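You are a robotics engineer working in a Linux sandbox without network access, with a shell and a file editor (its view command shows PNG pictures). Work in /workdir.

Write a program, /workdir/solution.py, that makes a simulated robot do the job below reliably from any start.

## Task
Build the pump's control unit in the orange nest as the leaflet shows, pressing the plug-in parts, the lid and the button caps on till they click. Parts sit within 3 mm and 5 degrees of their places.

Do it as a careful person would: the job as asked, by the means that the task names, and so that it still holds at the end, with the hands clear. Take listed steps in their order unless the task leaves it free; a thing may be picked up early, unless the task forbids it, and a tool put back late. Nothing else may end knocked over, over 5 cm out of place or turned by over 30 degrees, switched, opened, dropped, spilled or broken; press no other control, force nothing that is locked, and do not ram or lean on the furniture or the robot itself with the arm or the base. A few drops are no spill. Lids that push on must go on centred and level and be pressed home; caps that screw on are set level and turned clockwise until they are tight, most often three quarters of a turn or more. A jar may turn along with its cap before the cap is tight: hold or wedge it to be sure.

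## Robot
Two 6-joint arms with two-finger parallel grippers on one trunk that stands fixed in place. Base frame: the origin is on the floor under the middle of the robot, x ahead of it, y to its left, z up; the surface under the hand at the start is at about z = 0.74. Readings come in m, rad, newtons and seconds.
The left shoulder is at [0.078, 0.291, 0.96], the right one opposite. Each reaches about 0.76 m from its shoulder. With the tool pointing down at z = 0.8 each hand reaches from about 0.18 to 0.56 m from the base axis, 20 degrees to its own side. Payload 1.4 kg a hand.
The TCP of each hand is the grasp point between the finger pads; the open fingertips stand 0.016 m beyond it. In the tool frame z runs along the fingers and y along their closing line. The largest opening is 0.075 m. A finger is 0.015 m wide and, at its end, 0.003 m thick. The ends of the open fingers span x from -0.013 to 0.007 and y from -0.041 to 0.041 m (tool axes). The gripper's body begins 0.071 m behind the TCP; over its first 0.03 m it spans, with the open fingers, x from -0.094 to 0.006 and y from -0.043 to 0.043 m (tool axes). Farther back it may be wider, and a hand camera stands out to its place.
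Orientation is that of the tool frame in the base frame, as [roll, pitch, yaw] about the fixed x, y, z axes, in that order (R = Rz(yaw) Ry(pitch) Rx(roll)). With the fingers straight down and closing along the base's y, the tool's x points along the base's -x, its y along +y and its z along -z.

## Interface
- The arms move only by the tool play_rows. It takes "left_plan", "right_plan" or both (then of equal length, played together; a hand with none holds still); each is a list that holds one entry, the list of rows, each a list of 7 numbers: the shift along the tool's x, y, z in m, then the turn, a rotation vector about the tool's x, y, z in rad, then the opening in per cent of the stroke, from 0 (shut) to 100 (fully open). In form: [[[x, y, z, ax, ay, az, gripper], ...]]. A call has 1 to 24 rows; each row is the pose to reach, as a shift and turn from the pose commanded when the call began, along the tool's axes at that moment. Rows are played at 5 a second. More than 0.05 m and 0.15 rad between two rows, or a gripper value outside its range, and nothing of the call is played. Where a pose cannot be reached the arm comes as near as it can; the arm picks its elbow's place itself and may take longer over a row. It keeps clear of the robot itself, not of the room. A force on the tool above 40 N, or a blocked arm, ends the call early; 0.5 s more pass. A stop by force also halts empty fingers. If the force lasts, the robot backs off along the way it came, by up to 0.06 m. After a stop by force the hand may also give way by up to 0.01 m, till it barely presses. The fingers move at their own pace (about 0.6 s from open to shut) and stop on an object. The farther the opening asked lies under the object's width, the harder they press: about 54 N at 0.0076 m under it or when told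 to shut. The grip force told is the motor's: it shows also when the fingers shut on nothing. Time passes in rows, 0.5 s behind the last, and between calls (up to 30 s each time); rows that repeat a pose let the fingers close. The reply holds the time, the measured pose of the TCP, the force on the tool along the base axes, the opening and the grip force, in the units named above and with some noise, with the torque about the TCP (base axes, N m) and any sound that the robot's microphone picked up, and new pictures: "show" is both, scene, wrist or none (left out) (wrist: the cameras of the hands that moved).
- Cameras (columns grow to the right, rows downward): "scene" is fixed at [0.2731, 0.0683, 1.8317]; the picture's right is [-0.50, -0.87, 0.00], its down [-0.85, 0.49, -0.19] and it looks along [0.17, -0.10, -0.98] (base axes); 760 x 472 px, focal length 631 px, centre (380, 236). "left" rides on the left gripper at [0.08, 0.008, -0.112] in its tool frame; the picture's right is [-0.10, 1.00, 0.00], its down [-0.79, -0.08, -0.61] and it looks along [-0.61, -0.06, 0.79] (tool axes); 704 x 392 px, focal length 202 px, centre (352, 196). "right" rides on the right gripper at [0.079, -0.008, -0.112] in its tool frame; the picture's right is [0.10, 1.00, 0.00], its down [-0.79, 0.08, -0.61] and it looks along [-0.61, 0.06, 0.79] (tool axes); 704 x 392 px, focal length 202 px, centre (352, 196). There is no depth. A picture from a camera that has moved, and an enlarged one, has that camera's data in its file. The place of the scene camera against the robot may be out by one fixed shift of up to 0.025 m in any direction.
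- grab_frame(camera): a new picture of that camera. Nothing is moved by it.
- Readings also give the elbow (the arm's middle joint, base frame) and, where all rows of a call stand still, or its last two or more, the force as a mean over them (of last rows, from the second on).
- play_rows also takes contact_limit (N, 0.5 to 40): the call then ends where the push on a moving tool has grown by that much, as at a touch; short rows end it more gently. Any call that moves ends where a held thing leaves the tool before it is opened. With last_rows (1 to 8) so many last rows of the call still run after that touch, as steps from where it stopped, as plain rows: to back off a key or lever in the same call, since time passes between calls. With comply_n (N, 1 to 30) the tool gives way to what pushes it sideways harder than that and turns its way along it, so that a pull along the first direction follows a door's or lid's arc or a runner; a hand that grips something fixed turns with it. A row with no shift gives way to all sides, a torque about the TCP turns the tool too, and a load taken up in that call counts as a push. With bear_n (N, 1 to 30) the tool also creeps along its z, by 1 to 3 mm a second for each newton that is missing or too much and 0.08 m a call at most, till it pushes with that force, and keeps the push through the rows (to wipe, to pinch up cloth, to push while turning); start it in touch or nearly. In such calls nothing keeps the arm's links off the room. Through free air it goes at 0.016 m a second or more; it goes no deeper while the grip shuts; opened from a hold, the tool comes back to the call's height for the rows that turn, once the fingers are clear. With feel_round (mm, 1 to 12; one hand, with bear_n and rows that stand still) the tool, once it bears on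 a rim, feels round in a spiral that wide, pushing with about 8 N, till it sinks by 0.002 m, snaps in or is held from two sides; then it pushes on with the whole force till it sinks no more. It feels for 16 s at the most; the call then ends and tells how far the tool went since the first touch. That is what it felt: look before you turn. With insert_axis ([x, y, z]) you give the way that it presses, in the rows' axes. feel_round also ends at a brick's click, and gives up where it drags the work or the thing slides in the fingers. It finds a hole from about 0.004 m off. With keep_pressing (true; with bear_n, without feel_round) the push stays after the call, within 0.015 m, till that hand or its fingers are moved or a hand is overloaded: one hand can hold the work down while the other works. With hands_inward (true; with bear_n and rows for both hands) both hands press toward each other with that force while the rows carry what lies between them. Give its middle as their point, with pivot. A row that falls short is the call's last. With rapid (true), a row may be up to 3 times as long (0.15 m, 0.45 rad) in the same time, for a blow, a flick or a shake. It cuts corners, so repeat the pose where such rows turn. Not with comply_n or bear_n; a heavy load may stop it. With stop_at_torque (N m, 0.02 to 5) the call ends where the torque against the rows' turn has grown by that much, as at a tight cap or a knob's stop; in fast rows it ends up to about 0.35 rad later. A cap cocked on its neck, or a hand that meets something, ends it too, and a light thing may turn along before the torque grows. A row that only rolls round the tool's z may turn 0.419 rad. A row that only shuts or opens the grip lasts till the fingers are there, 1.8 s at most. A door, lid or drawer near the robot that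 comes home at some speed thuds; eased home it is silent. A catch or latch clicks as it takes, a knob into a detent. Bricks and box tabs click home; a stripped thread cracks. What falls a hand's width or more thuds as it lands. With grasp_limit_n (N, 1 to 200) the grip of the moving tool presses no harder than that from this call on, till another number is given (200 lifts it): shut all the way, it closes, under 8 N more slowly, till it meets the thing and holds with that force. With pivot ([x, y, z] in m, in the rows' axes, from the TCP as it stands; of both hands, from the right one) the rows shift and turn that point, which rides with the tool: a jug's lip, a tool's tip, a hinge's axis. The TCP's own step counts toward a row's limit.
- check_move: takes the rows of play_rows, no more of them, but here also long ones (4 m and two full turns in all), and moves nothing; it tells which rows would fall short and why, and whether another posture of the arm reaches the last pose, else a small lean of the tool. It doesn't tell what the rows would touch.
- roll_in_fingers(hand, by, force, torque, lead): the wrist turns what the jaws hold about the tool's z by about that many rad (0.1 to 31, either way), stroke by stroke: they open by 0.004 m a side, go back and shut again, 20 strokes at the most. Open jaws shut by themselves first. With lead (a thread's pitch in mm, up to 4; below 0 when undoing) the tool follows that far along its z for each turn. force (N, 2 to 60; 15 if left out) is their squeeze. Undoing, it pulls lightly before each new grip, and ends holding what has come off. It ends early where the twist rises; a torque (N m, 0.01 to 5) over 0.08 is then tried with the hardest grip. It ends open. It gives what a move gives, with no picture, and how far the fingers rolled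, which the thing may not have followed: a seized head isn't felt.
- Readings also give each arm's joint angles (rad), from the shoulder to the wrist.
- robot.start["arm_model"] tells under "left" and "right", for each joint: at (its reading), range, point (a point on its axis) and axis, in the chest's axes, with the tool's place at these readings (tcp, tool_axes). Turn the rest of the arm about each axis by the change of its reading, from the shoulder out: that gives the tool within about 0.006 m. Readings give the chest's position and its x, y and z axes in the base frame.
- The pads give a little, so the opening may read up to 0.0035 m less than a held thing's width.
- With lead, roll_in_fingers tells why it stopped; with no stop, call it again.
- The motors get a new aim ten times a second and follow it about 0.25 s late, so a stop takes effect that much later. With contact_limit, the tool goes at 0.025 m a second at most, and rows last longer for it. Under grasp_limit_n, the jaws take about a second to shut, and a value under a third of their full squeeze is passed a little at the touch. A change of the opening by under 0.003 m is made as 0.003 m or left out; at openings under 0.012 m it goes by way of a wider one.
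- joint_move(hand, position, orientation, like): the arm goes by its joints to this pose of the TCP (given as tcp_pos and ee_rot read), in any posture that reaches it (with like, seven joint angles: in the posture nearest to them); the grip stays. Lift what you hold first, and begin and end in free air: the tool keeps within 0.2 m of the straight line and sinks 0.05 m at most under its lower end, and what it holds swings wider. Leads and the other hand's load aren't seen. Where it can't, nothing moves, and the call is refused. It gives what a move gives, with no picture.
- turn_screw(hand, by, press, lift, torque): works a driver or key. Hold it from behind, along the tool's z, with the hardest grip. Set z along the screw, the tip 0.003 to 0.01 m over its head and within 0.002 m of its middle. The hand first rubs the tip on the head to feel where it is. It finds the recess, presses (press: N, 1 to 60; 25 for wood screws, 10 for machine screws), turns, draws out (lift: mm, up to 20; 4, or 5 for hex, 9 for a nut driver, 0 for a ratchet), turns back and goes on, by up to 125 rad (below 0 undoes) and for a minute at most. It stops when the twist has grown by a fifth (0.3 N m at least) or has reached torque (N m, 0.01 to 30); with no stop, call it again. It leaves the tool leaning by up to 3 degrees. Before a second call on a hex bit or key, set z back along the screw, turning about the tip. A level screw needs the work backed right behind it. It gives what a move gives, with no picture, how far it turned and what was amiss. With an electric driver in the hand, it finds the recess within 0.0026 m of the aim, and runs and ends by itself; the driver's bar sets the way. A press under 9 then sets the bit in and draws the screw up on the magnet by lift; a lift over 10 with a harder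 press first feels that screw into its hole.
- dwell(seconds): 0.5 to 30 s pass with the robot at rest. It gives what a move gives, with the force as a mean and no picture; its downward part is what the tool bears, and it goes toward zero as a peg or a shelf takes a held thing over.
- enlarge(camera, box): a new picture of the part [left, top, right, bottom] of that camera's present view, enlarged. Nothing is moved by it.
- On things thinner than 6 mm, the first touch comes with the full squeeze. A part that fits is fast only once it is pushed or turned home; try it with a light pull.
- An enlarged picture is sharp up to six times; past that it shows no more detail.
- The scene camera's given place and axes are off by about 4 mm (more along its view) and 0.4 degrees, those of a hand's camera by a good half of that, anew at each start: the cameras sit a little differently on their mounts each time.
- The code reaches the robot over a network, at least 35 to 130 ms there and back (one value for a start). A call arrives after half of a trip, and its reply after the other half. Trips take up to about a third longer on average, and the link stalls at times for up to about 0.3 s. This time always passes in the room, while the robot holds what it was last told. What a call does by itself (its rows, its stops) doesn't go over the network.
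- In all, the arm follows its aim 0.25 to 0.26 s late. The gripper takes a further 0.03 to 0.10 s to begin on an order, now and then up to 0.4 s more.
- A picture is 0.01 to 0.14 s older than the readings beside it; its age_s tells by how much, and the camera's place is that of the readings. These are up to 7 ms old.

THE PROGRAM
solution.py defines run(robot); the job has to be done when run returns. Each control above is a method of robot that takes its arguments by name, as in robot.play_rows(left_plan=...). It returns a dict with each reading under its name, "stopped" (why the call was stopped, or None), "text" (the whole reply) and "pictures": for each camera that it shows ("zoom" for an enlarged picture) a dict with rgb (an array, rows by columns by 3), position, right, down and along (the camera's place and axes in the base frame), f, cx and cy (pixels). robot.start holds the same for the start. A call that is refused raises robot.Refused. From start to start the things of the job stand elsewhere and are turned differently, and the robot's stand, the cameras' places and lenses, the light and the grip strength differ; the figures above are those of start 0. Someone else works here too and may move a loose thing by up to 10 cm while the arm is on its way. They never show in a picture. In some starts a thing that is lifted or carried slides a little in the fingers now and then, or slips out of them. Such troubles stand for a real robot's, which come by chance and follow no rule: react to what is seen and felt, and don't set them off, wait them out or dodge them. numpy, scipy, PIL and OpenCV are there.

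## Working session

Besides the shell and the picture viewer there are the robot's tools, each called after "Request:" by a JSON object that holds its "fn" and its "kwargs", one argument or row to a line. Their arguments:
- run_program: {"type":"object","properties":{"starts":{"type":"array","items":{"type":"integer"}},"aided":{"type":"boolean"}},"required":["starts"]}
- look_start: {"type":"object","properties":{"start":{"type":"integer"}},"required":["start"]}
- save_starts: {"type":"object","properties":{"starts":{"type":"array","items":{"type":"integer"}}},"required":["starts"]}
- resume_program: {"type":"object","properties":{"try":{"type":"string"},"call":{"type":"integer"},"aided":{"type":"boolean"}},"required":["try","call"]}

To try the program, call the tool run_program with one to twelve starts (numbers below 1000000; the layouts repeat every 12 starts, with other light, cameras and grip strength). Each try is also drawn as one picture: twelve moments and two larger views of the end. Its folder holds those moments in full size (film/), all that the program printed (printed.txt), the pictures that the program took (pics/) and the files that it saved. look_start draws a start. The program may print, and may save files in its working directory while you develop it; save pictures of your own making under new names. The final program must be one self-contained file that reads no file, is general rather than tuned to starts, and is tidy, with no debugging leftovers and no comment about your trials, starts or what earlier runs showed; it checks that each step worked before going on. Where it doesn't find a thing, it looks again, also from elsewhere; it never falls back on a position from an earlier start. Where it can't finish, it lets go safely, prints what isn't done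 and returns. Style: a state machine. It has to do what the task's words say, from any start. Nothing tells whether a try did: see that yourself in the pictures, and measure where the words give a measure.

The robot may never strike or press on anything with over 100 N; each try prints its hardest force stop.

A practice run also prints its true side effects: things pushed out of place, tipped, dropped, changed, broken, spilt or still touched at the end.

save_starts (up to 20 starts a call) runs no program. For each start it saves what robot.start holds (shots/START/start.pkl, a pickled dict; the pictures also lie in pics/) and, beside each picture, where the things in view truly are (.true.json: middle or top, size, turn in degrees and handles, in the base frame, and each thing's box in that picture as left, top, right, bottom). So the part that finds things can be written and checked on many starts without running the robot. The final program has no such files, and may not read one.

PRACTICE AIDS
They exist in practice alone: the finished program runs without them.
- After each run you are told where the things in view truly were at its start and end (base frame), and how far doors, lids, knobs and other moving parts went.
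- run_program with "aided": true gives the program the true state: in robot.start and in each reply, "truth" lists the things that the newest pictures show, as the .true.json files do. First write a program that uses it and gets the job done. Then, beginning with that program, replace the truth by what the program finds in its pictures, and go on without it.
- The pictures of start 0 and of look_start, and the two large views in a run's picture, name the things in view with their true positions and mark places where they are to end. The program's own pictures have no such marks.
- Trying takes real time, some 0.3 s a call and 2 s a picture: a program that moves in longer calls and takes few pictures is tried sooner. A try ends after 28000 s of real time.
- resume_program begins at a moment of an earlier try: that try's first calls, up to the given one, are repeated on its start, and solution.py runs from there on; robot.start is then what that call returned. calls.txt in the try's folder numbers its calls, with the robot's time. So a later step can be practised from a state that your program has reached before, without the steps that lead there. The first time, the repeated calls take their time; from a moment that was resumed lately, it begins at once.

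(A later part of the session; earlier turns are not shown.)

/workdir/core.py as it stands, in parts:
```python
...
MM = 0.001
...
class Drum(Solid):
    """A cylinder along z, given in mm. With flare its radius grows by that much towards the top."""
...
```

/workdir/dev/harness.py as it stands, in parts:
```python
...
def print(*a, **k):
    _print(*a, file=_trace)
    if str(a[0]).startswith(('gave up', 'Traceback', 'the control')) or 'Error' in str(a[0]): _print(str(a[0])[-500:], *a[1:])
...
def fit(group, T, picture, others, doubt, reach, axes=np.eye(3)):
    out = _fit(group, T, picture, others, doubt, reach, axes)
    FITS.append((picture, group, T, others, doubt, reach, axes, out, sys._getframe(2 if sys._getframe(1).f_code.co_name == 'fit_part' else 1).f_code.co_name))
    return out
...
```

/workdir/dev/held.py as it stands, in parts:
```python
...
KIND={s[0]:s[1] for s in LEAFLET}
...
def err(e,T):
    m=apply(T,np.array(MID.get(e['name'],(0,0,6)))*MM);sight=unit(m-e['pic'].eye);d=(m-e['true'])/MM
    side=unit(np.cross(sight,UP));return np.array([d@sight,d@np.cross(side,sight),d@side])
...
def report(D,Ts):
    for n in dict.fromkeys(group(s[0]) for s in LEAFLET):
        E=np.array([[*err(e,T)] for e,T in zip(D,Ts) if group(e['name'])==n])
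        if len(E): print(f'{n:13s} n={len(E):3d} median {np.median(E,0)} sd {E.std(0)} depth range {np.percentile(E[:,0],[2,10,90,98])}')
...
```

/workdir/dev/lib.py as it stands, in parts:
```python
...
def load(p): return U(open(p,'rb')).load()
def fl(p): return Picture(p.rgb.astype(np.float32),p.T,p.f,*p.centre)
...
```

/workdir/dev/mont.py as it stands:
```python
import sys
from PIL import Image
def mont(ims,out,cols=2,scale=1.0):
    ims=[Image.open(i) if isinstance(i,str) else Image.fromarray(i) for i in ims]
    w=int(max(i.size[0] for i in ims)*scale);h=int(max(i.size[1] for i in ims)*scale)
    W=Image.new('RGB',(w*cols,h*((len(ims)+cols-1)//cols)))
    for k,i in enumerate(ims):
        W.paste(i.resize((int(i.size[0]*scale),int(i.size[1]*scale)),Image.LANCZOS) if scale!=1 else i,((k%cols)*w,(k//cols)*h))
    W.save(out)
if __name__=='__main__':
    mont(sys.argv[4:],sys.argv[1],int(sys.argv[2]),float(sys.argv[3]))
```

```bash
cd /workdir && cat src/4_vision.py; cat src/2_solid.py
```

```text
# ---------------------------------------------------------------- pictures

BENCH_COLOUR = np.array(LOOKS['bench'][0], np.float32)
TONES = np.array([(0.45, 0.45, 0.45), (1, 0, -1), (-1.4, 2.8, -1.4)], np.float32).T

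# Hue, its tolerance (degrees) and the least saturation of the coloured parts.
HUES = {'orange': (22, 9, 0.45), 'green': (138, 35, 0.2), 'yellow': (51, 8, 0.68), 'red': (358, 10, 0.35),
        'brown': (14, 13, 0.22), 'navy': (228, 16, 0.4), 'blue': (194, 16, 0.3)}


class Picture:
    """A picture with its camera's pose."""

    def __init__(self, rgb, T, f, cx, cy):
        self.rgb, self.T, self.f = rgb, T, f
        self.centre = np.array([cx, cy], float)
        self.size = np.array(rgb.shape[1::-1])
        self.eye = T[:3, 3]

    def project(self, points):
        p = (points - self.eye) @ self.T[:3, :3]
        return self.centre + self.f * p[..., :2] / np.maximum(p[..., 2:], 1e-3)

    def rays(self, uv):
        flat = (np.atleast_2d(uv) - self.centre) / self.f
        return unit(np.c_[flat, np.ones(len(flat))] @ self.T[:3, :3].T)

    def contains(self, uv, margin=2):
        return ((uv > margin) & (uv < self.size - margin)).all(-1)

    def grain(self, points):
        """Metres to a pixel at these points."""
        return np.maximum((points - self.eye) @ self.T[:3, 2], 0.02) / self.f

    def sample(self, uv):
        return cv2.remap(self.rgb, (uv - 0.5).astype(np.float32), None, cv2.INTER_LINEAR,
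                         borderMode=cv2.BORDER_REPLICATE)

    def reduced(self, by):
        if by <= 1:
            return self
        w, h = self.size // by
        rgb = cv2.resize(self.rgb[:h * by, :w * by], (w, h), interpolation=cv2.INTER_AREA)
        return Picture(rgb, self.T, self.f / by, *(self.centre / by))

    def covered(self, bodies):
        """The pixels that these bodies fill, with a margin."""
        mask = np.zeros(self.rgb.shape[:2], np.uint8)
        for solids, T in bodies:
            for solid in solids:
                corners = apply(T, solid.corners)
                if self.grain(corners).min() > 0.02 / self.f:
                    cv2.fillConvexPoly(mask, cv2.convexHull(self.project(corners).astype(np.int32)), 1)
        return cv2.dilate(mask, np.ones((7, 7), np.uint8))


def tone(rgb):
    """Brightness, warmth and greenness. The last two count more, since shadows and glare change them less."""
    return np.log(rgb + 15.0) @ TONES


def shade(colour, normal):
    """The colour that a face is expected to have."""
    up = np.where(normal.any(1), np.clip(normal[:, 2], 0, 1), 1)[:, None]
    return TOPS[colour] * up + SIDES[colour] * (1 - up)


def likeness(rgb, colour):
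    """How much each pixel looks like a colour, from 0 to 1."""
    hue, saturation, value = cv2.split(cv2.cvtColor(rgb, cv2.COLOR_RGB2HSV))
    if colour == 'black':
        return np.maximum(ramp(saturation, 0.28, 0.18) * ramp(value, 150, 115), ramp(value, 60, 42))
    if colour == 'white':
        return ramp(saturation, 0.25, 0.15) * ramp(value, 130, 175)
    if colour == 'mirror':
        return np.maximum(ramp(saturation, 0.33, 0.22), ramp(value, 100, 70))
    middle, tolerance, least = HUES[colour]
    like = ramp(np.abs((hue - middle + 180) % 360 - 180), tolerance + 4, tolerance - 2)
    like *= ramp(saturation, least - 0.07, least + 0.07)
    if colour in ('orange', 'brown'):
        like *= ramp(value + 200 * saturation, *((260, 300) if colour == 'orange' else (310, 270)))
    return like


def stripes(rgb):
    """How finely striped a picture is at each pixel, from 0 to 1."""
    grey, patch = np.log(rgb[..., 1] + 15), np.ones((5, 5), np.uint8)
    depth = cv2.morphologyEx(grey, cv2.MORPH_CLOSE, patch) - cv2.morphologyEx(grey, cv2.MORPH_OPEN, patch)
    return ramp(cv2.medianBlur(depth, 5), 0.08, 0.3)


def spot(kind, picture, grid, valid):
    """Blobs of a part's colour and size over a grid of bench points: (strength, point), strongest first."""
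    cell = np.linalg.norm(grid[0, 1] - grid[0, 0])
    grid = grid + UP * (kind.hi[2] - kind.lo[2]) * (0.7 if kind is SINK else 0.5)
    like = np.maximum(stripes(picture.rgb), likeness(picture.rgb, 'white')) if kind is SINK else likeness(picture.rgb, kind.colour)
    like = cv2.remap((like * valid).astype(np.float32), (picture.project(grid) - 0.5).astype(np.float32), None, cv2.INTER_LINEAR)
    size = kind.radius / cell
    blob = cv2.GaussianBlur(like, (0, 0), 0.5 * size)
    far = int(1.8 * size)
    ring = np.zeros((2 * far + 1,) * 2, np.uint8)
    for angle in np.arange(24) * math.pi / 12:
        ring[far + round(far * math.sin(angle)), far + round(far * math.cos(angle))] = 1
    strength = blob - 0.9 * cv2.dilate(blob, ring)
    peaks = (blob == cv2.dilate(blob, np.ones((far, far), np.uint8))) & (strength > 0.03)
    return sorted(zip(strength[peaks], grid[peaks]), key=lambda lead: -lead[0])


# ---------------------------------------------------------------- fitting solids to pictures

class Edges:
    """The edges that a picture should show of a group of bodies at pose T, and the change of colour across each."""

    def __init__(self, group, T, picture, others, step):
        points, tangents = [], []
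        for solids, place in group:
            eye = apply(inv(T @ place), picture.eye)
            lines = [piece.outline(eye, step) for solid in solids for piece in (solid, solid.hole) if piece]
            points.append(apply(place, np.concatenate([p for line in lines for p in line[0]])))
            tangents.append(np.concatenate([t for line in lines for t in line[1]]) @ place[:3, :3].T)
        points, tangents = np.concatenate(points), np.concatenate(tangents)
        bevel = max(solid.bevel for solids, _ in group for solid in solids)
        bodies = [(solids, T @ place) for solids, place in group] + others
        world = apply(T, points)
        keep = np.flatnonzero(picture.contains(picture.project(world)))
        sight = world[keep] - picture.eye
        clear = cast(bodies, picture.eye, unit(sight))[0] > np.linalg.norm(sight, axis=1) - 0.6 * MM - 3 * bevel
        keep, sight = keep[clear], sight[clear]
        along = tangents[keep] @ T[:3, :3].T
        across = np.cross(unit(sight), along)
        steep = np.linalg.norm(across, axis=1) > 0.25
        across = unit(across) * (0.3 * MM + 0.5 * bevel)
        (_, normal_a, a), (_, normal_b, b) = (cast(bodies, picture.eye, unit(sight + s * across)) for s in (-1, 1))
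        change = tone(shade(b, normal_b)) - tone(shade(a, normal_a))
        hidden = (a == COLOURS.index('hidden')) | (b == COLOURS.index('hidden'))
        good = steep & ~hidden & (np.linalg.norm(change, axis=1) > 0.2)
        self.picture, self.points, self.change = picture, points[keep[good]], change[good]
        self.mirrored = ((a == COLOURS.index('mirror')) | (b == COLOURS.index('mirror')))[good]
        world = world[keep[good]]
        self.uv = picture.project(world)
        run = unit(picture.project(world + along[good] * 1e-4) - self.uv)
        self.normal = np.c_[-run[:, 1], run[:, 0]]
        towards = picture.project(world + across[good]) - self.uv
        self.normal *= np.sign((self.normal * towards).sum(1))[:, None]

    def find(self, reach):
        """Keeps the best few steps in colour within `reach` pixels across each edge."""
        offsets = np.arange(-reach - 3, reach + 4)
        line = self.uv[:, None] + offsets[None, :, None] * self.normal[:, None]
        run = (self.normal[:, ::-1] * [1, -1])[:, None]
        profile = sum(self.picture.sample(line + k * run) for k in (-1.2, 0, 1.2)) / 3
        slope = np.linalg.norm(profile[:, 3:-1] - profile[:, 1:-3], axis=2)
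        before, here, after = slope[:, :-2], slope[:, 1:-1], slope[:, 2:]
        change = tone(profile[:, 5:-1]) - tone(profile[:, 1:-5])
        size, wanted = np.linalg.norm(change, axis=2), np.linalg.norm(self.change, axis=1)[:, None]
        agree = np.maximum((unit(change) * unit(self.change)[:, None]).sum(2), 0.75 * self.mirrored[:, None])
        strength = np.clip((size - 0.06) / (0.05 + 0.35 * wanted), 0, 1) * (0.08 + 0.92 * agree ** 2)
        strength *= (here > before) & (here >= after)
        place = offsets[3:-3] + 0.5 * (before - after) / np.minimum(before + after - 2 * here, -1e-6)
        best = np.argsort(-strength, axis=1)[:, :4]
        self.places = np.take_along_axis(place, best, 1)
        self.strengths = np.take_along_axis(strength, best, 1)

    def misfit(self, T, spread):
        """Distances in pixels to the likeliest steps, their weights, and their rates with T's twist."""
        picture = self.picture
        p = (apply(T, self.points) - picture.eye) @ picture.T[:3, :3]
        uv = picture.centre + picture.f * p[:, :2] / p[:, 2:]
        gaps = self.places - ((uv - self.uv) * self.normal).sum(1)[:, None]
        weights = self.strengths / (1 + (gaps / spread) ** 2) ** 2
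        pick = np.arange(len(p)), weights.argmax(1)
        pull = np.c_[self.normal, -(self.normal * p[:, :2]).sum(1) / p[:, 2]] * picture.f / p[:, 2:]
        pull = pull @ picture.T[:3, :3].T @ T[:3, :3]
        return gaps[pick], weights[pick], np.c_[pull, np.cross(self.points, pull)]


def alone(kind):
    return [(kind.solids, np.eye(4))]


def measure(group):
    """The middle of a group of bodies, and its diagonal."""
    corners = np.concatenate([apply(place, corners_of(solids)) for solids, place in group])
    return (corners.min(0) + corners.max(0)) / 2, np.linalg.norm(np.ptp(corners, axis=0))


def fit(group, T, picture, others, doubt, reach, axes=np.eye(3)):
    """Pulls a group's edges onto the picture's from up to `reach` metres off.

    doubt is how far T may be out: three shifts in mm and three turns in degrees, along `axes`.
    Returns the pose and the share of the expected edges that were found."""
    middle, diagonal = measure(group)
    into = axes.T @ T[:3, :3]
    scale = np.block([[into, into @ np.cross(middle, np.eye(3))], [np.zeros((3, 3)), into]])
    scale /= (np.array(doubt) * np.repeat([MM, DEG], 3))[:, None]
    prior, expected = scale.T @ scale, inv(T)
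    while True:
        last = reach <= MM
        centre = apply(T, middle)
        view = picture.reduced(int(reach / picture.grain(centre) / 7))
        grain = view.grain(centre)
        edges = Edges(group, T, view, others, diagonal / (70 if last else 40))
        if len(edges.points) < 12:
            return T, 0.0
        edges.find(max(3, int(reach / grain + 1)))
        for part in (0.7, 0.5, 0.35, 0.25, 0.25, 0.25):
            spread = max(part * reach / grain, 1.2)
            apart, found, J = edges.misfit(T, spread)
            weight = found * min(1, 30 / len(found)) / (0.25 * spread) ** 2
            pull = J.T @ (apart * weight) - prior @ to_twist(expected @ T)
            T = T @ from_twist(np.linalg.solve(J.T @ (J * weight[:, None]) + prior, pull))
        if last:
            return T, edges.misfit(T, max(0.5 * MM / grain, 1.2))[1].mean()
        reach = max(reach / 2.5, MM)


def fit_part(kind, T, picture, others, doubt, reach, axes=np.eye(3)):
    """Like fit, for one part. The heat sink also fits fairly well a fin too far, so its neighbours are tried."""
    setting = picture, others, doubt, reach, axes
    best = fit(alone(kind), T, *setting)
    for fins in (0.5, -0.5, 1, -1, 1, -1) if kind is SINK and np.linalg.norm(T[:3, 1] @ axes * doubt[:3]) > 2 else ():
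        other = fit(alone(kind), best[0] @ pose(None, (0, fins * FIN_PITCH, 0)), *setting)
        best = other if other[1] > best[1] + 0.01 else best
    return best


def search(group, guesses, picture, others, reach):
    """Slides each guessed pose over the picture by up to `reach` metres; returns the poses, best first."""
    middle, diagonal = measure(group)
    centre = apply(guesses[0], middle)
    picture = picture.reduced(int(min(diagonal / 32, 2.5 * MM) / picture.grain(centre) + 0.5))
    radius = int(reach / picture.grain(centre)) + 1
    image = cv2.GaussianBlur(tone(picture.rgb), (0, 0), 0.8)
    slope = np.concatenate([cv2.Sobel(image, cv2.CV_32F, *d) / 8 for d in ((1, 0), (0, 1))], axis=2)
    slope /= np.sqrt((slope ** 2).sum(2, keepdims=True) + 0.05 ** 2)
    slope = np.pad(slope, ((radius, radius), (radius, radius), (0, 0)))
    width = 2 * radius + 1
    away = np.hypot(*np.mgrid[-radius:radius + 1, -radius:radius + 1]) / radius
    results = []
    for T in guesses:
        edges = Edges(group, T, picture, others, diagonal / 20)
        if len(edges.points) < 8:
            continue
        wanted = (edges.normal[:, :, None] * unit(edges.change)[:, None]).reshape(-1, 6).astype(np.float32)
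        score = sum(slope[v:v + width, u:u + width] @ w for (u, v), w in zip(edges.uv.astype(int), wanted))
        score = score / (len(wanted) + 8) - 0.05 * away ** 2
        v, u = np.unravel_index(score.argmax(), score.shape)
        centre = apply(T, middle)
        ray = picture.rays(picture.project(centre) + [u - radius, v - radius])[0]
        reached = (centre[2] - picture.eye[2]) / ray[2] if ray[2] < -0.3 else np.linalg.norm(centre - picture.eye)
        results.append((score[v, u], shifted(T, picture.eye + reached * ray - centre)))
    return [T for _, T in sorted(results, key=lambda result: -result[0])]


def colour_match(kind, T, picture, others):
    """How well the part's main colour fills its faces in the picture without spilling over the bench round them."""
    uv = picture.project(apply(T, kind.corners))
    low, high, border = uv.min(0), uv.max(0), 0.25 * np.ptp(uv, axis=0).max()
    uv = np.stack(np.meshgrid(*np.linspace(low - border, high + border, 40).T), -1).reshape(-1, 2)
    uv = uv[picture.contains(uv)]
    if not len(uv):
        return 0.0
    rays = picture.rays(uv)
    (reach, _, colour), blocked = cast([(kind.solids, T)], picture.eye, rays), cast(others, picture.eye, rays)[0]
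    coloured = colour == COLOURS.index(kind.colour)
    mine = coloured & (reach < blocked)
    like = likeness(picture.sample(uv[None]), kind.colour)[0]
    return like[mine].sum() / (max(mine.sum(), 0.5 * coloured.sum()) + 1 + like[np.isinf(reach) & np.isinf(blocked)].sum())


def marks_seen(kind, T, picture, others):
    """Above 0 where the marks that should face the camera show a pattern, below 0 where they are plain."""
    evidence = 0.0
    a, b = np.meshgrid(*[np.linspace(-1, 1, 40)] * 2)
    for middle, u, v in kind.marks:
        points = apply(T, middle + np.outer(a, u) + np.outer(b, v))
        sight = points - picture.eye
        uv = picture.project(points)
        seen = picture.contains(uv) & (cast(others, picture.eye, unit(sight))[0] > np.linalg.norm(sight, axis=1))
        if seen.mean() > 0.6 and unit(sight.mean(0)) @ T[:3, :3] @ unit(np.cross(u, v)) < -0.3:
            brightness, warmth, _ = tone(picture.sample(uv[seen][None])[0]).T
            slope = np.c_[a.ravel(), b.ravel(), np.ones(a.size)][seen]
            brightness -= slope @ np.linalg.lstsq(slope, brightness, rcond=None)[0]
            contrast = np.ptp(np.percentile(brightness, (3, 97)))
            pattern = ramp(warmth.mean(), -0.25, -0.08) if kind is CAPACITOR else ramp(contrast, 0.2, 0.38)
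            evidence += 2 * pattern - 1
    return evidence


def recognise(kind, point, picture, others, reach, doubt=(20, 20, 3, 1, 1, 20)):
    """Tries every rest and heading of a part near a point on the bench; returns its pose and a score from 0 to 1."""
    step = (7.5 if kind.radius > 0.03 else 15) * DEG
    guesses = [kind.placed(rest, point, yaw) for rest in kind.rests for yaw in kind.headings(rest, step)]
    found = search(alone(kind), guesses, picture, others, reach)[:4 if kind.large else 24]
    found = found[:5] + sorted(found[5:], key=lambda T: -colour_match(kind, T, picture, others))[:5]
    best = (-1, guesses[0], 0.0)
    for T in found:
        T, share = fit_part(kind, T, picture, others, doubt, (7 if kind.large else 2.5) * MM)
        match = colour_match(kind, T, picture, others)
        merit = share + 0.4 * match + 0.08 * marks_seen(kind, T, picture, others)
        best = max(best, (merit, T, share * ramp(match, 0.1, 0.35)), key=lambda option: option[0])
    return best[1:]


# ---------------------------------------------------------------- solids

# How faces look when they point up and when they point sideways.
LOOKS = {
    'bench': ((150, 125, 88), (150, 125, 88)),
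    'hidden': ((50, 50, 50), (50, 50, 50)),
    'finger': ((50, 48, 44), (50, 48, 44)),
    'black': ((80, 80, 80), (28, 27, 24)),
    'white': ((240, 240, 225), (165, 155, 130)),
    'metal': ((190, 190, 190), (110, 90, 65)),
    'mirror': ((190, 190, 190), (110, 90, 65)),
    'orange': ((245, 140, 70), (165, 75, 25)),
    'green': ((30, 130, 65), (15, 55, 25)),
    'yellow': ((220, 180, 30), (150, 115, 15)),
    'red': ((210, 40, 35), (130, 25, 15)),
    'brown': ((130, 85, 68), (65, 35, 18)),
    'navy': ((30, 55, 150), (22, 32, 85)),
    'blue': ((85, 175, 210), (45, 105, 120)),
}
COLOURS = list(LOOKS)
TOPS, SIDES = np.array(list(LOOKS.values()), float).transpose(1, 0, 2)


class Solid:
    """A convex piece of a part, bounded by planes, less an optional convex hole."""

    def __init__(self, colour, corners, normals, offsets, hole, bevel):
        self.colour, self.hole, self.bevel = colour, hole, bevel * MM
        scale = np.linalg.norm(normals, axis=1)
        self.normals, self.offsets = normals / scale[:, None], offsets / scale
        self.corners, self.lo, self.hi = corners, corners.min(0), corners.max(0)

    def distance(self, points):
        """About how far outside it points are."""
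        outside = (points @ self.normals.T - self.offsets).max(-1)
        if self.hole:
            outside = np.maximum(outside, (self.hole.offsets - points @ self.hole.normals.T)[..., 2:].min(-1))
        return outside

    def span(self, origin, rays):
        """Where rays enter and leave, and the normals facing them there."""
        rate = rays @ self.normals.T
        rate = np.where(np.abs(rate) < 1e-9, 1e-9, rate)
        t = (self.offsets - self.normals @ origin) / rate
        enter, leave = np.where(rate < 0, t, -np.inf), np.where(rate > 0, t, np.inf)
        return enter.max(1), leave.min(1), self.normals[enter.argmax(1)], -self.normals[leave.argmin(1)]


class Block(Solid):
    """A box given in mm. With flare its sides lean out by that much towards the top
    (one number, or four for -x, +x, -y, +y)."""

    def __init__(self, colour, x, y, z, hole=None, bevel=0.0, flare=0.0):
        a, b, c, d = np.ones(4) * flare
        height = z[1] - z[0]
        corners = np.array([(x[i] + k * (-a, b)[i], y[j] + k * (-c, d)[j], z[k])
                            for k in (0, 1) for i, j in ((0, 0), (1, 0), (1, 1), (0, 1))]) * MM
        normals = np.array([(0, 0, -1), (0, 0, 1), (0, -height, -c), (height, 0, -b), (0, height, -d), (-height, 0, -a)],
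                           float)
        super().__init__(colour, corners, normals, (normals * corners[[0, 4, 0, 1, 2, 3]]).sum(1), hole, bevel)

    def outline(self, eye, step):
        """Points on the edges, with their directions."""
        points, tangents = [], []
        for k in range(4):
            after = (k + 1) % 4
            for i, j, faces in ((k, after, [0, k + 2]), (k + 4, after + 4, [1, k + 2]),
                                (after, after + 4, [k + 2, after + 2])):
                start, run = self.corners[i], self.corners[j] - self.corners[i]
                count = int(math.sqrt(run @ run) / step + 0.5)
                if self.bevel:
                    a, b = self.normals[faces] @ (eye - start)
                    m = unit(np.abs([b, a]) if a * b < 0 else np.ones(2))
                    start = start + self.bevel * (m - 1) @ self.normals[faces]
                points.append(start + np.outer((np.arange(count) + 0.5) / max(count, 1), run))
                tangents.append(np.tile(unit(run), (count, 1)))
        return points, tangents


class Drum(Solid):
    """A cylinder along z, given in mm. With flare its radius grows by that much towards the top."""

    def __init__(self, colour, centre, radius, z, hole=None, bevel=0.0, flare=0.0):
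        self.centre, self.radii = np.array(centre, float) * MM, np.array([radius, radius + flare]) * MM
        angle = np.arange(20) * math.pi / 10
        out = np.c_[np.cos(angle), np.sin(angle)]
        corners = np.concatenate([np.c_[self.centre + r * out, np.full(20, h * MM)] for r, h in zip(self.radii, z)])
        normals = np.r_[[(0, 0, -1), (0, 0, 1)], np.c_[out, np.full(20, -flare / (z[1] - z[0]))]]
        offsets = (normals * corners[np.r_[0, 20, 0:20]]).sum(1) - np.r_[0, 0, np.full(20, 0.006 * radius * MM)]
        super().__init__(colour, corners, normals, offsets, hole, bevel)

    def outline(self, eye, step):
        """Points on the rims and on the two contour lines, with their directions."""
        points, tangents = [], []
        o = eye[:2] - self.centre
        for radius, z, up in zip(self.radii, (self.lo[2], self.hi[2]), (-1, 1)):
            count = max(8, int(2 * math.pi * radius / step))
            angle = 2 * math.pi * (np.arange(count) + 0.5) / count
            out = np.c_[np.cos(angle), np.sin(angle)]
            a, b = out @ o - radius, np.full(count, up * (eye[2] - z))
            inset = self.bevel * (unit(np.where((a * b < 0)[:, None], np.abs(np.c_[b, a]), 1.0)) - 1)
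            points.append(np.c_[self.centre + out * (radius + inset[:, :1]), z + up * inset[:, 1]])
            tangents.append(np.c_[-out[:, 1], out[:, 0], np.zeros(count)])
        height = self.hi[2] - self.lo[2]
        count = int(height / step + 0.5)
        if np.hypot(*o) > radius == self.radii[0] and count:
            z = self.lo[2] + height * (np.arange(count) + 0.5) / count
            for side in (-1, 1):
                angle = math.atan2(o[1], o[0]) + side * math.acos(radius / np.hypot(*o))
                xy = self.centre + radius * np.array([math.cos(angle), math.sin(angle)])
                points.append(np.c_[np.tile(xy, (count, 1)), z])
                tangents.append(np.tile([0, 0, 1.0], (count, 1)))
        return points, tangents


def cast(bodies, eye, rays):
    """First hits of rays on bodies (pairs of solids and pose): range, normal and colour."""
    reach = np.full(len(rays), np.inf)
    normal = np.zeros((len(rays), 3))
    colour = np.full(len(rays), COLOURS.index('bench'))
    for solids, T in bodies:
        R = T[:3, :3]
        origin, local = (eye - T[:3, 3]) @ R, rays @ R
        for solid in solids:
            middle = (solid.lo + solid.hi) / 2 - origin
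            aside = middle @ middle - (local @ middle) ** 2
            near = np.flatnonzero(aside < ((solid.hi - solid.lo) ** 2).sum() / 4)
            if not len(near):
                continue
            t0, t1, n, _ = solid.span(origin, local[near])
            if solid.hole:
                h0, h1, _, m = solid.hole.span(origin, local[near])
                inside = (h0 <= t0 + 1e-7) & (t0 < h1)
                t0, n = np.where(inside, h1, t0), np.where(inside[:, None], m, n)
            hit = (t0 < t1 - 1e-7) & (t0 > 0) & (t0 < reach[near])
            near = near[hit]
            reach[near], normal[near], colour[near] = t0[hit], n[hit] @ R.T, COLOURS.index(solid.colour)
    return reach, normal, colour


def corners_of(solids):
    return np.concatenate([solid.corners for solid in solids])


def frame(colour, centre, inner, z, wall, chamfer=(0, 0)):
    """A rim round a rectangular (two half widths) or round (one radius) opening with a lead-in."""
    def piece(grow, z, **more):
        if len(inner) == 1:
            return Drum(colour, centre, inner[0] + grow, z, **more)
        return Block(colour, *[(c - r - grow, c + r + grow) for c, r in zip(centre, inner)], z, **more)

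    low, high = (z[0], z[1] - chamfer[1]), (z[1] - chamfer[1], z[1])
    lead_in = [piece(wall, high, hole=piece(0, high, flare=chamfer[0]))] if chamfer[1] else []
    return [piece(wall, low, hole=piece(0, low))] + lead_in


def pin(colour, centre, radius, z, chamfer):
    neck = z[1] - chamfer[1]
    return [Drum(colour, centre, radius, (z[0], neck)), Drum(colour, centre, radius, (neck, z[1]), flare=-chamfer[0])]
```

```bash
cd /workdir && cat dev/harness.py; cat dev/held.py; cat dev/held2.py; ls dev; ls runs | tail -30
```

```text
# ================= development harness (not part of the final program)
import pickle, os, time, traceback, sys
np.set_printoptions(precision=2, suppress=True, linewidth=200)
_print = print
_trace = open('trace.txt', 'w', buffering=1)
def print(*a, **k):
    _print(*a, file=_trace)
    if str(a[0]).startswith(('gave up', 'Traceback', 'the control')) or 'Error' in str(a[0]): _print(str(a[0])[-500:], *a[1:])
DEV = dict(n=0, calls=0, state='', truth={}, t0=time.time(), clock=0, log=[])
LIMIT, PART_LIMIT = globals().get('LIMIT', 2200), globals().get('PART_LIMIT', 420)
class Spy:
    def __init__(self, robot):
        self._r = robot; self.start = robot.start; self.Refused = robot.Refused
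    def __getattr__(self, name):
        f = getattr(self._r, name)
        def call(**kw):
            DEV['calls'] += 1
            r = f(**kw)
            DEV['clock'] = r.get('clock', DEV['clock'])
            for t in r.get('truth', []) or []:
                DEV['truth'].setdefault(t['name'], []).append((DEV['calls'], t))
            extra = [l for l in r['text'].split('\n') if not l.startswith(('left', 'right', 'chest', 'clock', 'stops so far'))]
            if name in ('play_rows', 'joint_move') and extra: print('      >', DEV['calls'], ' | '.join(extra)[:300])
            DEV['log'].append((DEV['calls'], name, kw, {k: v for k, v in r.items() if k not in ('pictures', 'text')}))
            return r
        return call
_fit = fit
FITS = []
def fit(group, T, picture, others, doubt, reach, axes=np.eye(3)):
    out = _fit(group, T, picture, others, doubt, reach, axes)
    FITS.append((picture, group, T, others, doubt, reach, axes, out, sys._getframe(2 if sys._getframe(1).f_code.co_name == 'fit_part' else 1).f_code.co_name))
    return out
_develop = Arm.develop
def flush():
    if not FITS: return
    pics = {}
    for f in FITS: pics.setdefault(id(f[0]), []).append(f)
    for fs in pics.values():
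        p = fs[0][0]; q = Picture(np.clip(p.rgb, 0, 255).astype('uint8'), p.T, p.f, *p.centre)
        pickle.dump((q, [f[1:] for f in fs]), open(f'fit_{getattr(p, "call", 0):04d}_{DEV["state"]}.pkl', 'wb'))
        best = {}
        for f in fs:
            key = (f[8], f[1][-1][0][0].colour)
            best[key] = max(best.get(key, 0), f[7][1])
        print('      fit', getattr(p, 'call', 0), ' '.join(f'{k[0]}/{k[1]}={v:.2f}' for k, v in best.items()))
    FITS.clear()
def develop(self, shot):
    flush()
    p = _develop(self, shot); p.call = DEV['calls']
    if shot['f'] < 210: pickle.dump((Picture(np.clip(p.rgb, 0, 255).astype('uint8'), p.T, p.f, *p.centre), self.fingers()), open(f'wide_{p.call:04d}.pkl', 'wb'))
    return p
Arm.develop = develop
def dump_state(job, state):
    r = job.robot; job.robot = None
    for a in job.arms: a.robot = None
    class P(pickle.Pickler):
        def persistent_id(self, o):
            if isinstance(o, Kind): return next(k for k, v in globals().items() if v is o and k.isupper())
    P(open(f'state_{DEV["calls"]:04d}.pkl', 'wb')).dump((job, state.__name__, DEV['calls'], {h: {**r.start['pictures'][h]} for h in SIDE}))
    job.robot = r
    for a in job.arms: a.robot = r
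def load_state(path):
    class U(pickle.Unpickler):
        def persistent_load(self, k): return globals()[k]
        def find_class(self, m, n): return globals()[n] if n in globals() and isinstance(globals()[n], type) else super().find_class(m, n)
    return U(open(path, 'rb')).load()
def traced(f):
    @functools.wraps(f)
    def g(job):
        flush(); DEV['state'] = f.__name__
        if f.__name__ != 'choose': dump_state(job, f)
        print(f'[{DEV["calls"]} {DEV["clock"]:.0f}s {time.time() - DEV["t0"]:.0f}r] {f.__name__} {job.part.name if job.part else ""}', flush=True)
        if STOP and f.__name__ == 'plan' and job.part.name == STOP: raise GiveUp('dev stop')
        if DEV['clock'] > LIMIT: raise GiveUp('end')
        if f.__name__ in ('plan', 'align') and DEV['clock'] - DEV.setdefault('t_' + job.part.name, DEV['clock']) > PART_LIMIT: raise GiveUp('dev cap ' + job.part.name)
        out = f(job)
        if f.__name__ in ('plan', 'replan') and job.step and job.step.target is not None:
            s = job.step; a = s.arm
            def d(T): return f'{(T[:3,3]*1000).round().astype(int)} tilt {math.degrees(math.acos(min(1,-T[2,2])))*np.sign(-T[2,0]):.0f} q {np.degrees(a.joints(T)).round().astype(int)}'
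            print(f'      {a.hand} w={s.width*1000:.0f} {d(s.source@s.grip)} -> {"SEAT" if s.final else "bench up=%.1f" % s.target[2,2]} {d(s.target@s.grip)}')
        if f.__name__ == 'calibrate':
            for a in job.arms: print('      ', a.hand, np.degrees(a.offsets), to_twist(a.mount @ inv(camera_mount(a.side))) * 1000)
            e = np.array([to_twist(inv(job.nest) @ a.tool(q) @ a.mount @ s) for a, q, s in job.sightings])
            print('       nest', job.nest[:3, 3] * 1000, round(math.degrees(math.atan2(job.nest[1, 0], job.nest[0, 0])), 1), len(e), 'rms', e[:, :3].std(0) * 1000, np.degrees(e[:, 3:].std(0)))
        return out
    return g
for _n in STATES:
    if hasattr(Job, _n): setattr(Job, _n, traced(getattr(Job, _n)))
_run = run
def run(robot):
    import types
    m = sys.modules.setdefault(Job.__module__, types.ModuleType(Job.__module__)); m.__dict__.update({k: v for k, v in globals().items() if isinstance(v, type)})
    spy = Spy(robot)
    try:
        if RESUME:
            job, name, DEV['calls'], pics = load_state(RESUME)
            spy.start = {**robot.start, 'pictures': pics}; job.robot = spy
            for a in job.arms: a.robot = spy
            state = getattr(job, name)
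        else: job = Job(spy); state = job.prepare
        for _ in range(3):
            try: job.run(state); break
            except GiveUp as e:
                print('gave up:', e)
                if str(e) in ('dev stop', 'end') or job.part is None or job.part.kind.large: break
                job.give_up(e); job.in_hand = None; job.part.place = inv(job.nest) @ job.seat(job.nest); job.stops = 0; state = job.choose
    except Exception:
        print(traceback.format_exc()[-1500:])
    flush()
    pickle.dump((DEV['log'], DEV['truth']), open('log.pkl', 'wb'))
    sys.stdout.flush()
# dataset of held-part pictures with truth -> v/held_RUN.pkl ; report errors along / across the sight
from lib import *
import re,multiprocessing as mp
NESTS={0:(.52,.1),3:(.52,.1),4:(.52,.1),7:(.52,.1),10:(.52,.1),1:(.52,.05),2:(.52,0),5:(.57,.15),6:(.52,-.05),8:(.57,.05),9:(.52,.15),11:(.52,.15)}
TN={'case':'black case','heat sink':'heat sink','board':'circuit board','capacitor':'capacitor','relay':'relay','fuse carrier':'fuse carrier','display':'number display','lid':'blue lid','red cap':'red button cap','yellow cap':'yellow button cap','first white cap':'white button cap','second white cap':'white button cap'}
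MID={'case':(0,0,9.65),'heat sink':(0,0,16),'board':(0,0,14),'capacitor':(0,0,15),'relay':(0,0,12),'fuse carrier':(0,0,9.6),'display':(0,0,17),'lid':(0,9,23)}
KIND={s[0]:s[1] for s in LEAFLET}
def gather(d):
    s=int(d.split('start')[1]);N=pose(rot('z',-90*DEG),(*NESTS[s%12],0.7484))
    log={l[0]:l[3] for l in pickle.load(open(d+'/log.pkl','rb'))[0]}
    marks=[(int(m[1]),m[2],m[3].strip()) for m in (re.match(r'\[(\d+) .*\] (\w+) (.*)',l) for l in open(d+'/trace.txt')) if m]
    out=[]
    for f in sorted(glob.glob(d+'/fit_*_align.pkl')):
        c=int(os.path.basename(f)[4:8]);name=[m for m in marks if m[0]<c][-1][2]
        c0=[m[0] for m in marks if m[0]<c and m[1]=='carry'][-1]
        pic,fs=load(f);st=[x for x in fs if x[7]=='see_station' and (len(x[0])>1 or name=='case')];h=[x for x in fs if x[7]=='see_held']
        if not st or not h: continue
        S=max(st,key=lambda x:x[6][1])[6][0];T0=h[0][1]
        ts=[apply(S@inv(N),np.array(t['centre'])) for t in log[c].get('truth',[]) if t['name']==TN[name]]
        if not ts: continue
        t=min(ts,key=lambda t:np.linalg.norm(t-T0[:3,3]))
        job=load(f'{d}/state_{c0:04d}.pkl')[0]
        out.append(dict(s=s,c=c,c0=c0,name=name,pic=pic,T0=T0,T=h[0][6][0],share=h[0][6][1],others=h[0][2],axes=h[0][5],true=t,picked=h[0][2][0][1]@job.in_hand if job.in_hand is not None else T0))
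    return out
def err(e,T):
    m=apply(T,np.array(MID.get(e['name'],(0,0,6)))*MM);sight=unit(m-e['pic'].eye);d=(m-e['true'])/MM
    side=unit(np.cross(sight,UP));return np.array([d@sight,d@np.cross(side,sight),d@side])
def group(n): return 'white cap' if 'white' in n else n
def report(D,Ts):
    for n in dict.fromkeys(group(s[0]) for s in LEAFLET):
        E=np.array([[*err(e,T)] for e,T in zip(D,Ts) if group(e['name'])==n])
        if len(E): print(f'{n:13s} n={len(E):3d} median {np.median(E,0)} sd {E.std(0)} depth range {np.percentile(E[:,0],[2,10,90,98])}')
if __name__=='__main__':
    with mp.Pool(2) as p: D=sum(p.map(gather,sorted(glob.glob(f'/workdir/runs/{sys.argv[1]}_*'))),[])
    pickle.dump(D,open(f'/workdir/v/held_{sys.argv[1]}.pkl','wb'))
    print('fitted');report(D,[e['T'] for e in D]);print('as picked');report(D,[e['picked'] for e in D])
from held import *
D=pickle.load(open('/workdir/v/held_024.pkl','rb')) if 0 else load('/workdir/v/held_024.pkl')
G={}
for e in D: G.setdefault((e['name'],e['s'],e['c0']),[]).append(e)
if __name__=='__main__':
  for (n,s,c0),es in sorted(G.items()):
    E=np.array([err(e,e['T']) for e in es])
    if np.abs(E).max()>2.4:
        print(n,s,'picked',err(es[0],es[0]['picked']).round(1),' '.join(f"{e['c']}:{x[0]:.1f},{x[1]:.1f},{x[2]:.1f}/{e['share']:.2f}"[:-1] for e,x in zip(es,E))[:150])
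a.py
al.py
col.py
crop.py
crop2.py
e1.py
e2.py
e3.py
e4.py
e5.py
ex1.py
ex2.py
ex3.py
ex4.py
ex5.py
ex6.py
ex7.py
ex8.py
fit.py
geo.py
harness.py
held.py
held2.py
hs.py
ins.py
kin0.py
lg.py
lib.py
mont.py
pm.py
rect.py
seg.py
solid.py
sub.py
t1.py
t10.py
t11.py
t12.py
t13.py
t14.py
t15.py
t16.py
t17.py
t18.py
t19.py
t2.py
t20.py
t21.py
t22.py
t23.py
t24.py
t25.py
t26.py
t27.py
t28.py
t29.py
t3.py
t30.py
t4.py
t5.py
t6.py
t7.py
t8.py
t9.py
tm.py
tr.sh
019_start13
019_start14
019_start15
019_start16
019_start17
019_start18
019_start19
019_start20
019_start21
019_start22
019_start23
020_start17
021_start17
022_start14
022_start15
022_start18
022_start20
023_start20
024_start24
024_start25
024_start26
024_start27
024_start28
024_start29
024_start30
024_start31
024_start32
024_start33
024_start34
024_start35
```

```bash
cd /workdir/dev && cat lib.py; cat crop2.py; python3 held2.py | grep cap | grep -v capacitor
```

```text
import sys,pickle,glob,os
sys.path.insert(0,'/workdir');sys.path.insert(0,'/workdir/dev')
import core
from core import *
from mont import mont
np.set_printoptions(precision=2,suppress=True,linewidth=200)
class U(pickle.Unpickler):
    def persistent_load(self,k): return getattr(core,k)
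    def find_class(self,m,n):
        o=getattr(core,n,None)
        return o if isinstance(o,type) and o.__module__=='core' else super().find_class(m,n)
def load(p): return U(open(p,'rb')).load()
def fl(p): return Picture(p.rgb.astype(np.float32),p.T,p.f,*p.centre)
def rundir(r): return glob.glob(f'/workdir/runs/{r}*')[0] if '_' not in r else '/workdir/runs/'+r
def fitfile(r,c): return glob.glob(f'{rundir(r)}/fit_{int(c):04d}_*.pkl')[0]
def draw(im,pic,group,T,others,col=(0,255,0),n=110):
    e=Edges(group,T,pic,others,measure(group)[1]/n)
    for u in e.uv: cv2.circle(im,(int(u[0]*8-4),int(u[1]*8-4)),6,col,-1,cv2.LINE_AA,3)
    return im
def u8(pic): return np.ascontiguousarray(np.clip(pic.rgb,0,255).astype('uint8'))
def overlay(path,raw=False):
    pic,fs=load(path);im=u8(pic);best={}
    for f in fs:
        k=(f[7],f[0][-1][0][0].colour)
        if k not in best or f[6][1]>=best[k][6][1]: best[k]=f
    txt=os.path.basename(path)[4:-4]
    for (k,f),c in zip(best.items(),[(0,255,0),(255,0,255),(0,255,255),(255,255,0)]*3):
        if not raw: draw(im,pic,f[0],f[6][0],f[2],c)
        txt+=f' {k[0]}={f[6][1]:.2f}'
    cv2.putText(im,txt,(4,14),0,0.45,(255,255,255),1,cv2.LINE_AA)
    return im
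if __name__=='__main__':
    # lib.py RUN CALL[r] ...
    ims=[]
    r=sys.argv[1]
    for a in sys.argv[2:]:
        if '_' in a: r=a;continue
        if a[0]=='w': ims.append(u8(load(f'{rundir(r)}/wide_{int(a[1:]):04d}.pkl')[0]))
        else: ims.append(overlay(fitfile(r,a.rstrip('r')),a.endswith('r')))
    mont(ims,'/workdir/v/o.png',2 if len(ims)<=6 else 3,1.0 if len(ims)<=6 else 0.8)
# crop2.py [RUN] CALL ...: enlarged view of the held part, raw | overlay of the first see_held fit
from lib import *
ims=[];r=None
for a in sys.argv[1:]:
    if '_' in a: r=a;continue
    pic,fs=load(fitfile(r,a));f=next(x for x in fs if x[7]=='see_held');T=f[6][0]
    uv=pic.project(apply(T,corners_of(f[0][0][0])));c=(uv.min(0)+uv.max(0))/2;h=np.ptp(uv,axis=0).max()*0.95
    k=350/(2*h);M=np.array([[k,0,175-k*c[0]],[0,k,175-k*c[1]]])
    im=cv2.warpAffine(u8(pic),M,(350,350),flags=cv2.INTER_CUBIC);im2=im.copy()
    for u in Edges(f[0],T,pic,f[2],measure(f[0])[1]/70).uv: cv2.circle(im2,tuple(((u-c)*k+175).astype(int)),1,(0,255,0),-1)
    for u in Edges([(f[2][0][0],np.eye(4))],f[2][0][1],pic,[(f[0][0][0],T)],0.001).uv: cv2.circle(im2,tuple(((u-c)*k+175).astype(int)),1,(255,0,255),-1)
    cv2.putText(im,f'{r[-2:]} {a} {f[6][1]:.2f}',(4,14),0,0.45,(255,255,0),1,cv2.LINE_AA)
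    ims.append(np.hstack([im,im2]))
mont(ims,'/workdir/v/o.png',2,1.0)
first white cap 27 picked [ 3.  -1.2 -0.2] 776:7.1,-0.9,0.1/0.5 784:6.9,-0.5,0.9/0.6
first white cap 34 picked [ 3.9 -0.7 -0.3] 694:8.0,-0.5,0.4/0.5 706:8.0,0.0,0.4/0.5 709:8.5,-0.4,0.2/0.5
first white cap 35 picked [ 1.9 -1.2 -0.1] 726:8.2,-0.1,0.3/0.5 733:8.8,-0.6,0.6/0.5 735:9.3,-1.0,-0.2/0.5 742:8.6,-0.9,0.7/0.6
red cap 27 picked [ 1.1  0.  -0.3] 559:3.2,0.3,0.2/0.4 568:2.7,-0.0,-0.2/0.5 570:3.0,-0.2,0.6/0.5 575:4.0,-0.3,0.6/0.5 583:2.3,0.1,0.6/0.4
red cap 31 picked [ 0.8  0.3 -0.5] 648:3.1,0.7,0.1/0.4 656:3.8,0.3,0.1/0.5 658:4.0,0.2,0.9/0.5
red cap 35 picked [ 0.7  0.1 -0.9] 628:1.1,0.3,-0.3/0.4 635:1.8,0.1,0.5/0.5 641:1.9,0.2,0.5/0.5 646:2.7,0.1,0.4/0.5
second white cap 25 picked [0.3 0.  0.6] 877:7.8,-0.6,0.4/0.5 889:7.4,-0.2,0.5/0.6 897:6.6,-0.4,-0.2/0.6
second white cap 26 picked [ 0.2 -1.7  1.2] 756:5.0,-1.3,0.9/0.5 766:4.9,-1.2,0.8/0.5 774:4.2,-0.1,0.5/0.5
second white cap 28 picked [-7.9  0.7 -1.1] 866:-5.8,1.6,-1.0/0.3 875:-6.2,1.0,-0.6/0.3 877:-6.7,2.0,-0.5/0.4 881:-6.4,2.1,-0.6/0.3 889:1.3,1.1,1.0/0.3 894:-4.6,1.9,-0.1/0.4 897:-5.8,2.4,-0.6/0.
second white cap 31 picked [ 2.   0.4 -1.1] 781:4.9,-0.5,-0.8/0.5 793:3.9,-0.1,-0.7/0.6 804:4.3,-0.5,-1.1/0.6 815:4.1,-0.2,-0.8/0.6 826:4.0,-0.1,-0.8/0.6
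second white cap 33 picked [ 0.  -0.6  1. ] 993:4.6,-0.4,1.2/0.5 998:3.5,-1.0,1.2/0.5 1004:4.7,-0.2,1.4/0.5
second white cap 34 picked [-12.2   0.8  -0.4] 830:-10.2,0.9,0.4/0.3 841:-9.6,0.2,-0.3/0.3
second white cap 35 picked [ 3.5  0.4 -1.7] 883:4.4,0.2,-1.1/0.5 892:4.1,0.3,-1.0/0.5
yellow cap 24 picked [ 1.8 -2.2  0.4] 679:2.1,0.1,0.7/0.4 684:3.3,0.1,0.3/0.5
yellow cap 27 picked [ 1.6 -2.7  0.6] 707:1.8,-0.5,0.7/0.4 714:3.1,-0.0,0.1/0.5
yellow cap 31 picked [ 1.2 -0.5 -0.9] 706:1.4,0.0,-0.5/0.5 710:2.8,0.1,0.4/0.5
yellow cap 33 picked [-9.5  0.6 -1.1] 779:-16.9,1.5,0.4/0.3 787:-18.4,2.0,0.3/0.4 792:-18.7,1.6,1.1/0.3 800:-18.7,2.0,0.2/0.3 805:-19.1,2.3,0.8/0.3 816:-18.9,1.6,1.0/0.3 827:-18.8,2.3,0.9/
yellow cap 34 picked [ 1.3 -0.8 -0.1] 643:3.9,0.2,0.7/0.4 647:4.9,0.1,1.3/0.5
yellow cap 35 picked [ 1.9 -1.9 -0.4] 695:1.4,-0.4,0.4/0.5 698:2.4,0.1,0.6/0.5
```

```bash
cd /workdir/dev && python3 crop2.py 024_start27 776 559 024_start35 726 695 024_start25 877 024_start33 779
```

```text
(no output)
```

View /workdir/v/o.png

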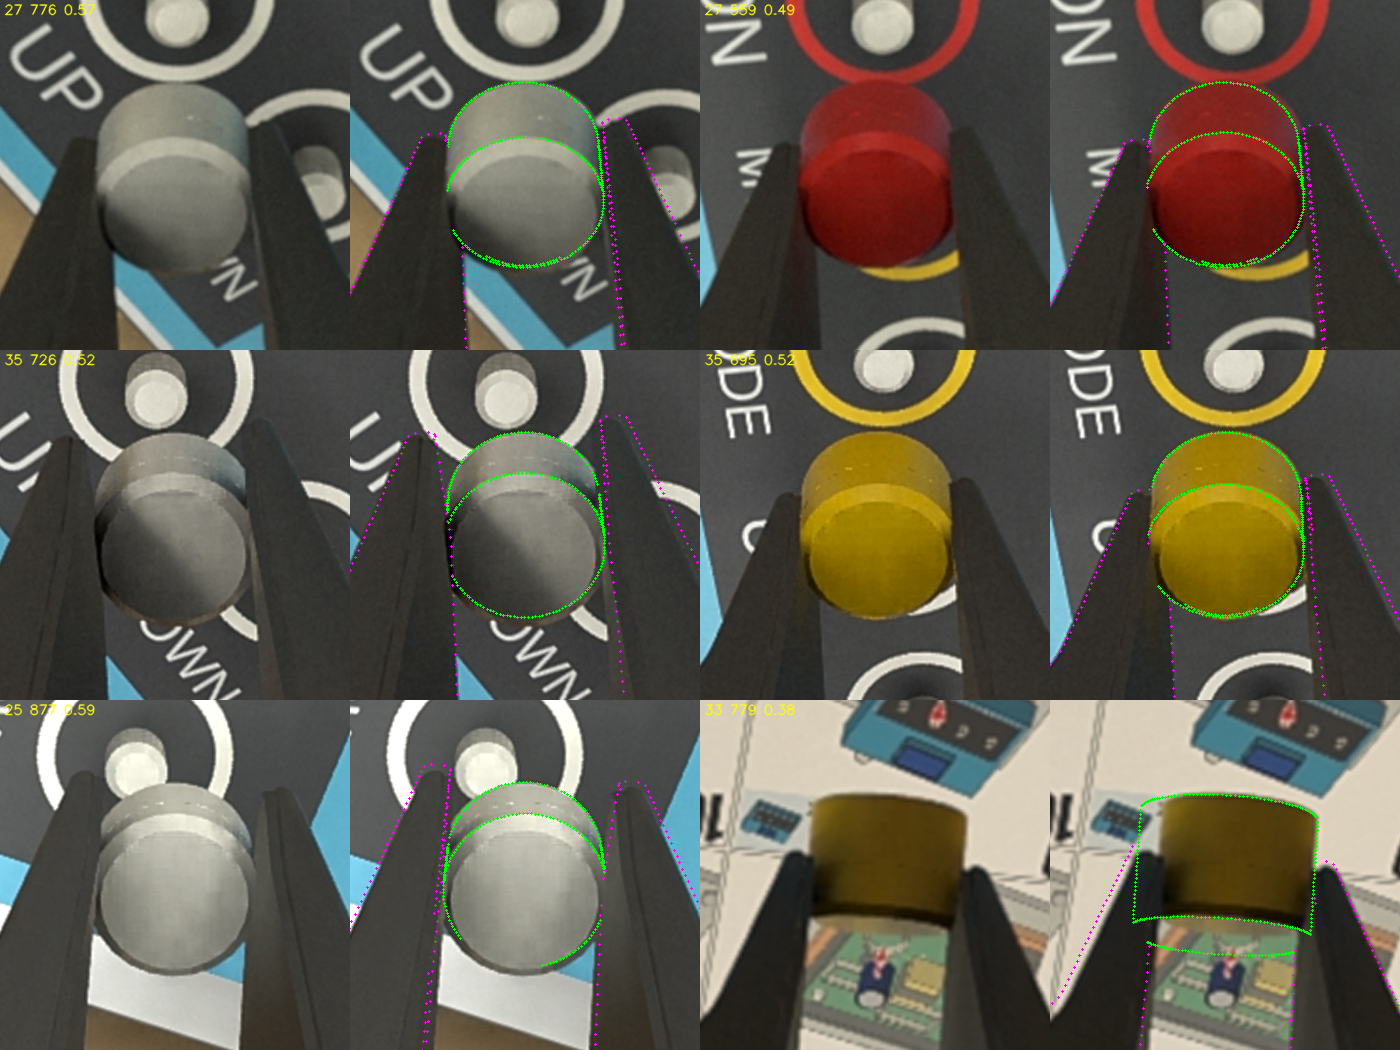

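```bash
cd /workdir/dev && cat > c1.py <<'EOF'
from held import *
import sys
D=[e for e in load('/workdir/v/held_024.pkl') if 'cap' in e['name'] and 'capac' not in e['name'] and abs(err(e,e['picked'])[0])<6]
def model(colour,r=8,top=11.8,ch=(1.2,1.3),cc='mirror',bot=0):
    neck=top-ch[1]
    s=[Drum(colour,(0,0),r,(bot,neck)),Drum(cc,(0,0),r,(neck,top-0.05),flare=-ch[0]),Drum(colour,(0,0),r-ch[0],(top-0.05,top))]
    if bot: s.append(Drum(colour,(0,0),r-bot,(0,bot),flare=bot))
    return s
def one(a):
    i,kw,doubt=a;e=D[i];c=e['name'].split()[-2]
    s=KIND[e['name']].solids if kw is None else model(c,**kw)
    T=e['picked']
    for _ in range(2): T,sh=fit([(s,np.eye(4))],T,fl(e['pic']),e['others'],doubt,3*MM,e['axes'])
    return T,sh
if __name__=='__main__':
    print(len(D))
    with mp.Pool(2) as p:
        for kw in (None,{},dict(ch=(1,1)),dict(ch=(1.2,1.2),top=12),dict(ch=(1,1),top=12)):
            R=p.map(one,[(i,kw,(2.5,.7,2.5,1,3,1)) for i in range(len(D))])
            print(kw,np.mean([r[1] for r in R]));report(D,[r[0] for r in R])
EOF
time python3 c1.py; nproc
```

```text
95
None 0.5451607933638158
red cap       n= 30 median [ 0.52  0.14 -0.03] sd [1.4  0.34 0.5 ] depth range [-0.62 -0.26  3.22  3.92]
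yellow cap    n= 19 median [0.65 0.06 0.17] sd [1.63 0.37 0.44] depth range [-0.25 -0.12  3.65  5.19]
white cap     n= 46 median [ 3.39 -0.28  0.24] sd [4.28 0.68 0.76] depth range [-7.28 -1.89  7.62  8.92]
{} 0.5465788252327741
red cap       n= 30 median [-0.44  0.2  -0.14] sd [0.51 0.33 0.44] depth range [-1.08 -0.88  0.4   0.59]
yellow cap    n= 19 median [-0.34  0.09  0.  ] sd [2.22 0.37 0.38] depth range [-6.52 -5.27  0.68  0.79]
white cap     n= 46 median [-0.71 -0.13  0.02] sd [3.86 0.63 0.72] depth range [-11.28  -7.     0.33   0.62]
{'ch': (1, 1)} 0.5249223982864127
red cap       n= 30 median [ 1.01  0.13 -0.08] sd [0.81 0.33 0.46] depth range [-0.45 -0.03  1.9   2.58]
yellow cap    n= 19 median [1.37 0.01 0.05] sd [2.   0.37 0.37] depth range [-3.96 -2.93  2.71  2.83]
white cap     n= 46 median [-0.88 -0.26  0.04] sd [3.94 0.69 0.72] depth range [-13.12  -5.18   2.51   2.94]
{'ch': (1.2, 1.2), 'top': 12} 0.5435215294018323
red cap       n= 30 median [ 0.19  0.14 -0.13] sd [0.65 0.33 0.44] depth range [-1.   -0.41  1.16  1.23]
yellow cap    n= 19 median [ 0.54 -0.01  0.  ] sd [1.99 0.38 0.37] depth range [-5.94 -1.53  1.35  1.4 ]
white cap     n= 46 median [ 0.17 -0.19  0.01] sd [3.48 0.64 0.72] depth range [-10.14  -6.45   0.78   1.39]
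{'ch': (1, 1), 'top': 12} 0.5243580970695287
red cap       n= 30 median [ 1.86  0.06 -0.07] sd [0.88 0.33 0.45] depth range [0.12 0.47 3.18 3.22]
yellow cap    n= 19 median [ 1.98 -0.07  0.06] sd [2.14 0.37 0.38] depth range [-3.73 -2.67  3.33  3.53]
white cap     n= 46 median [-0.23 -0.3   0.06] sd [4.   0.68 0.73] depth range [-12.91  -4.89   2.96   3.36]
2
real	0m23.152s
user	0m44.001s
sys	0m0.444s
```

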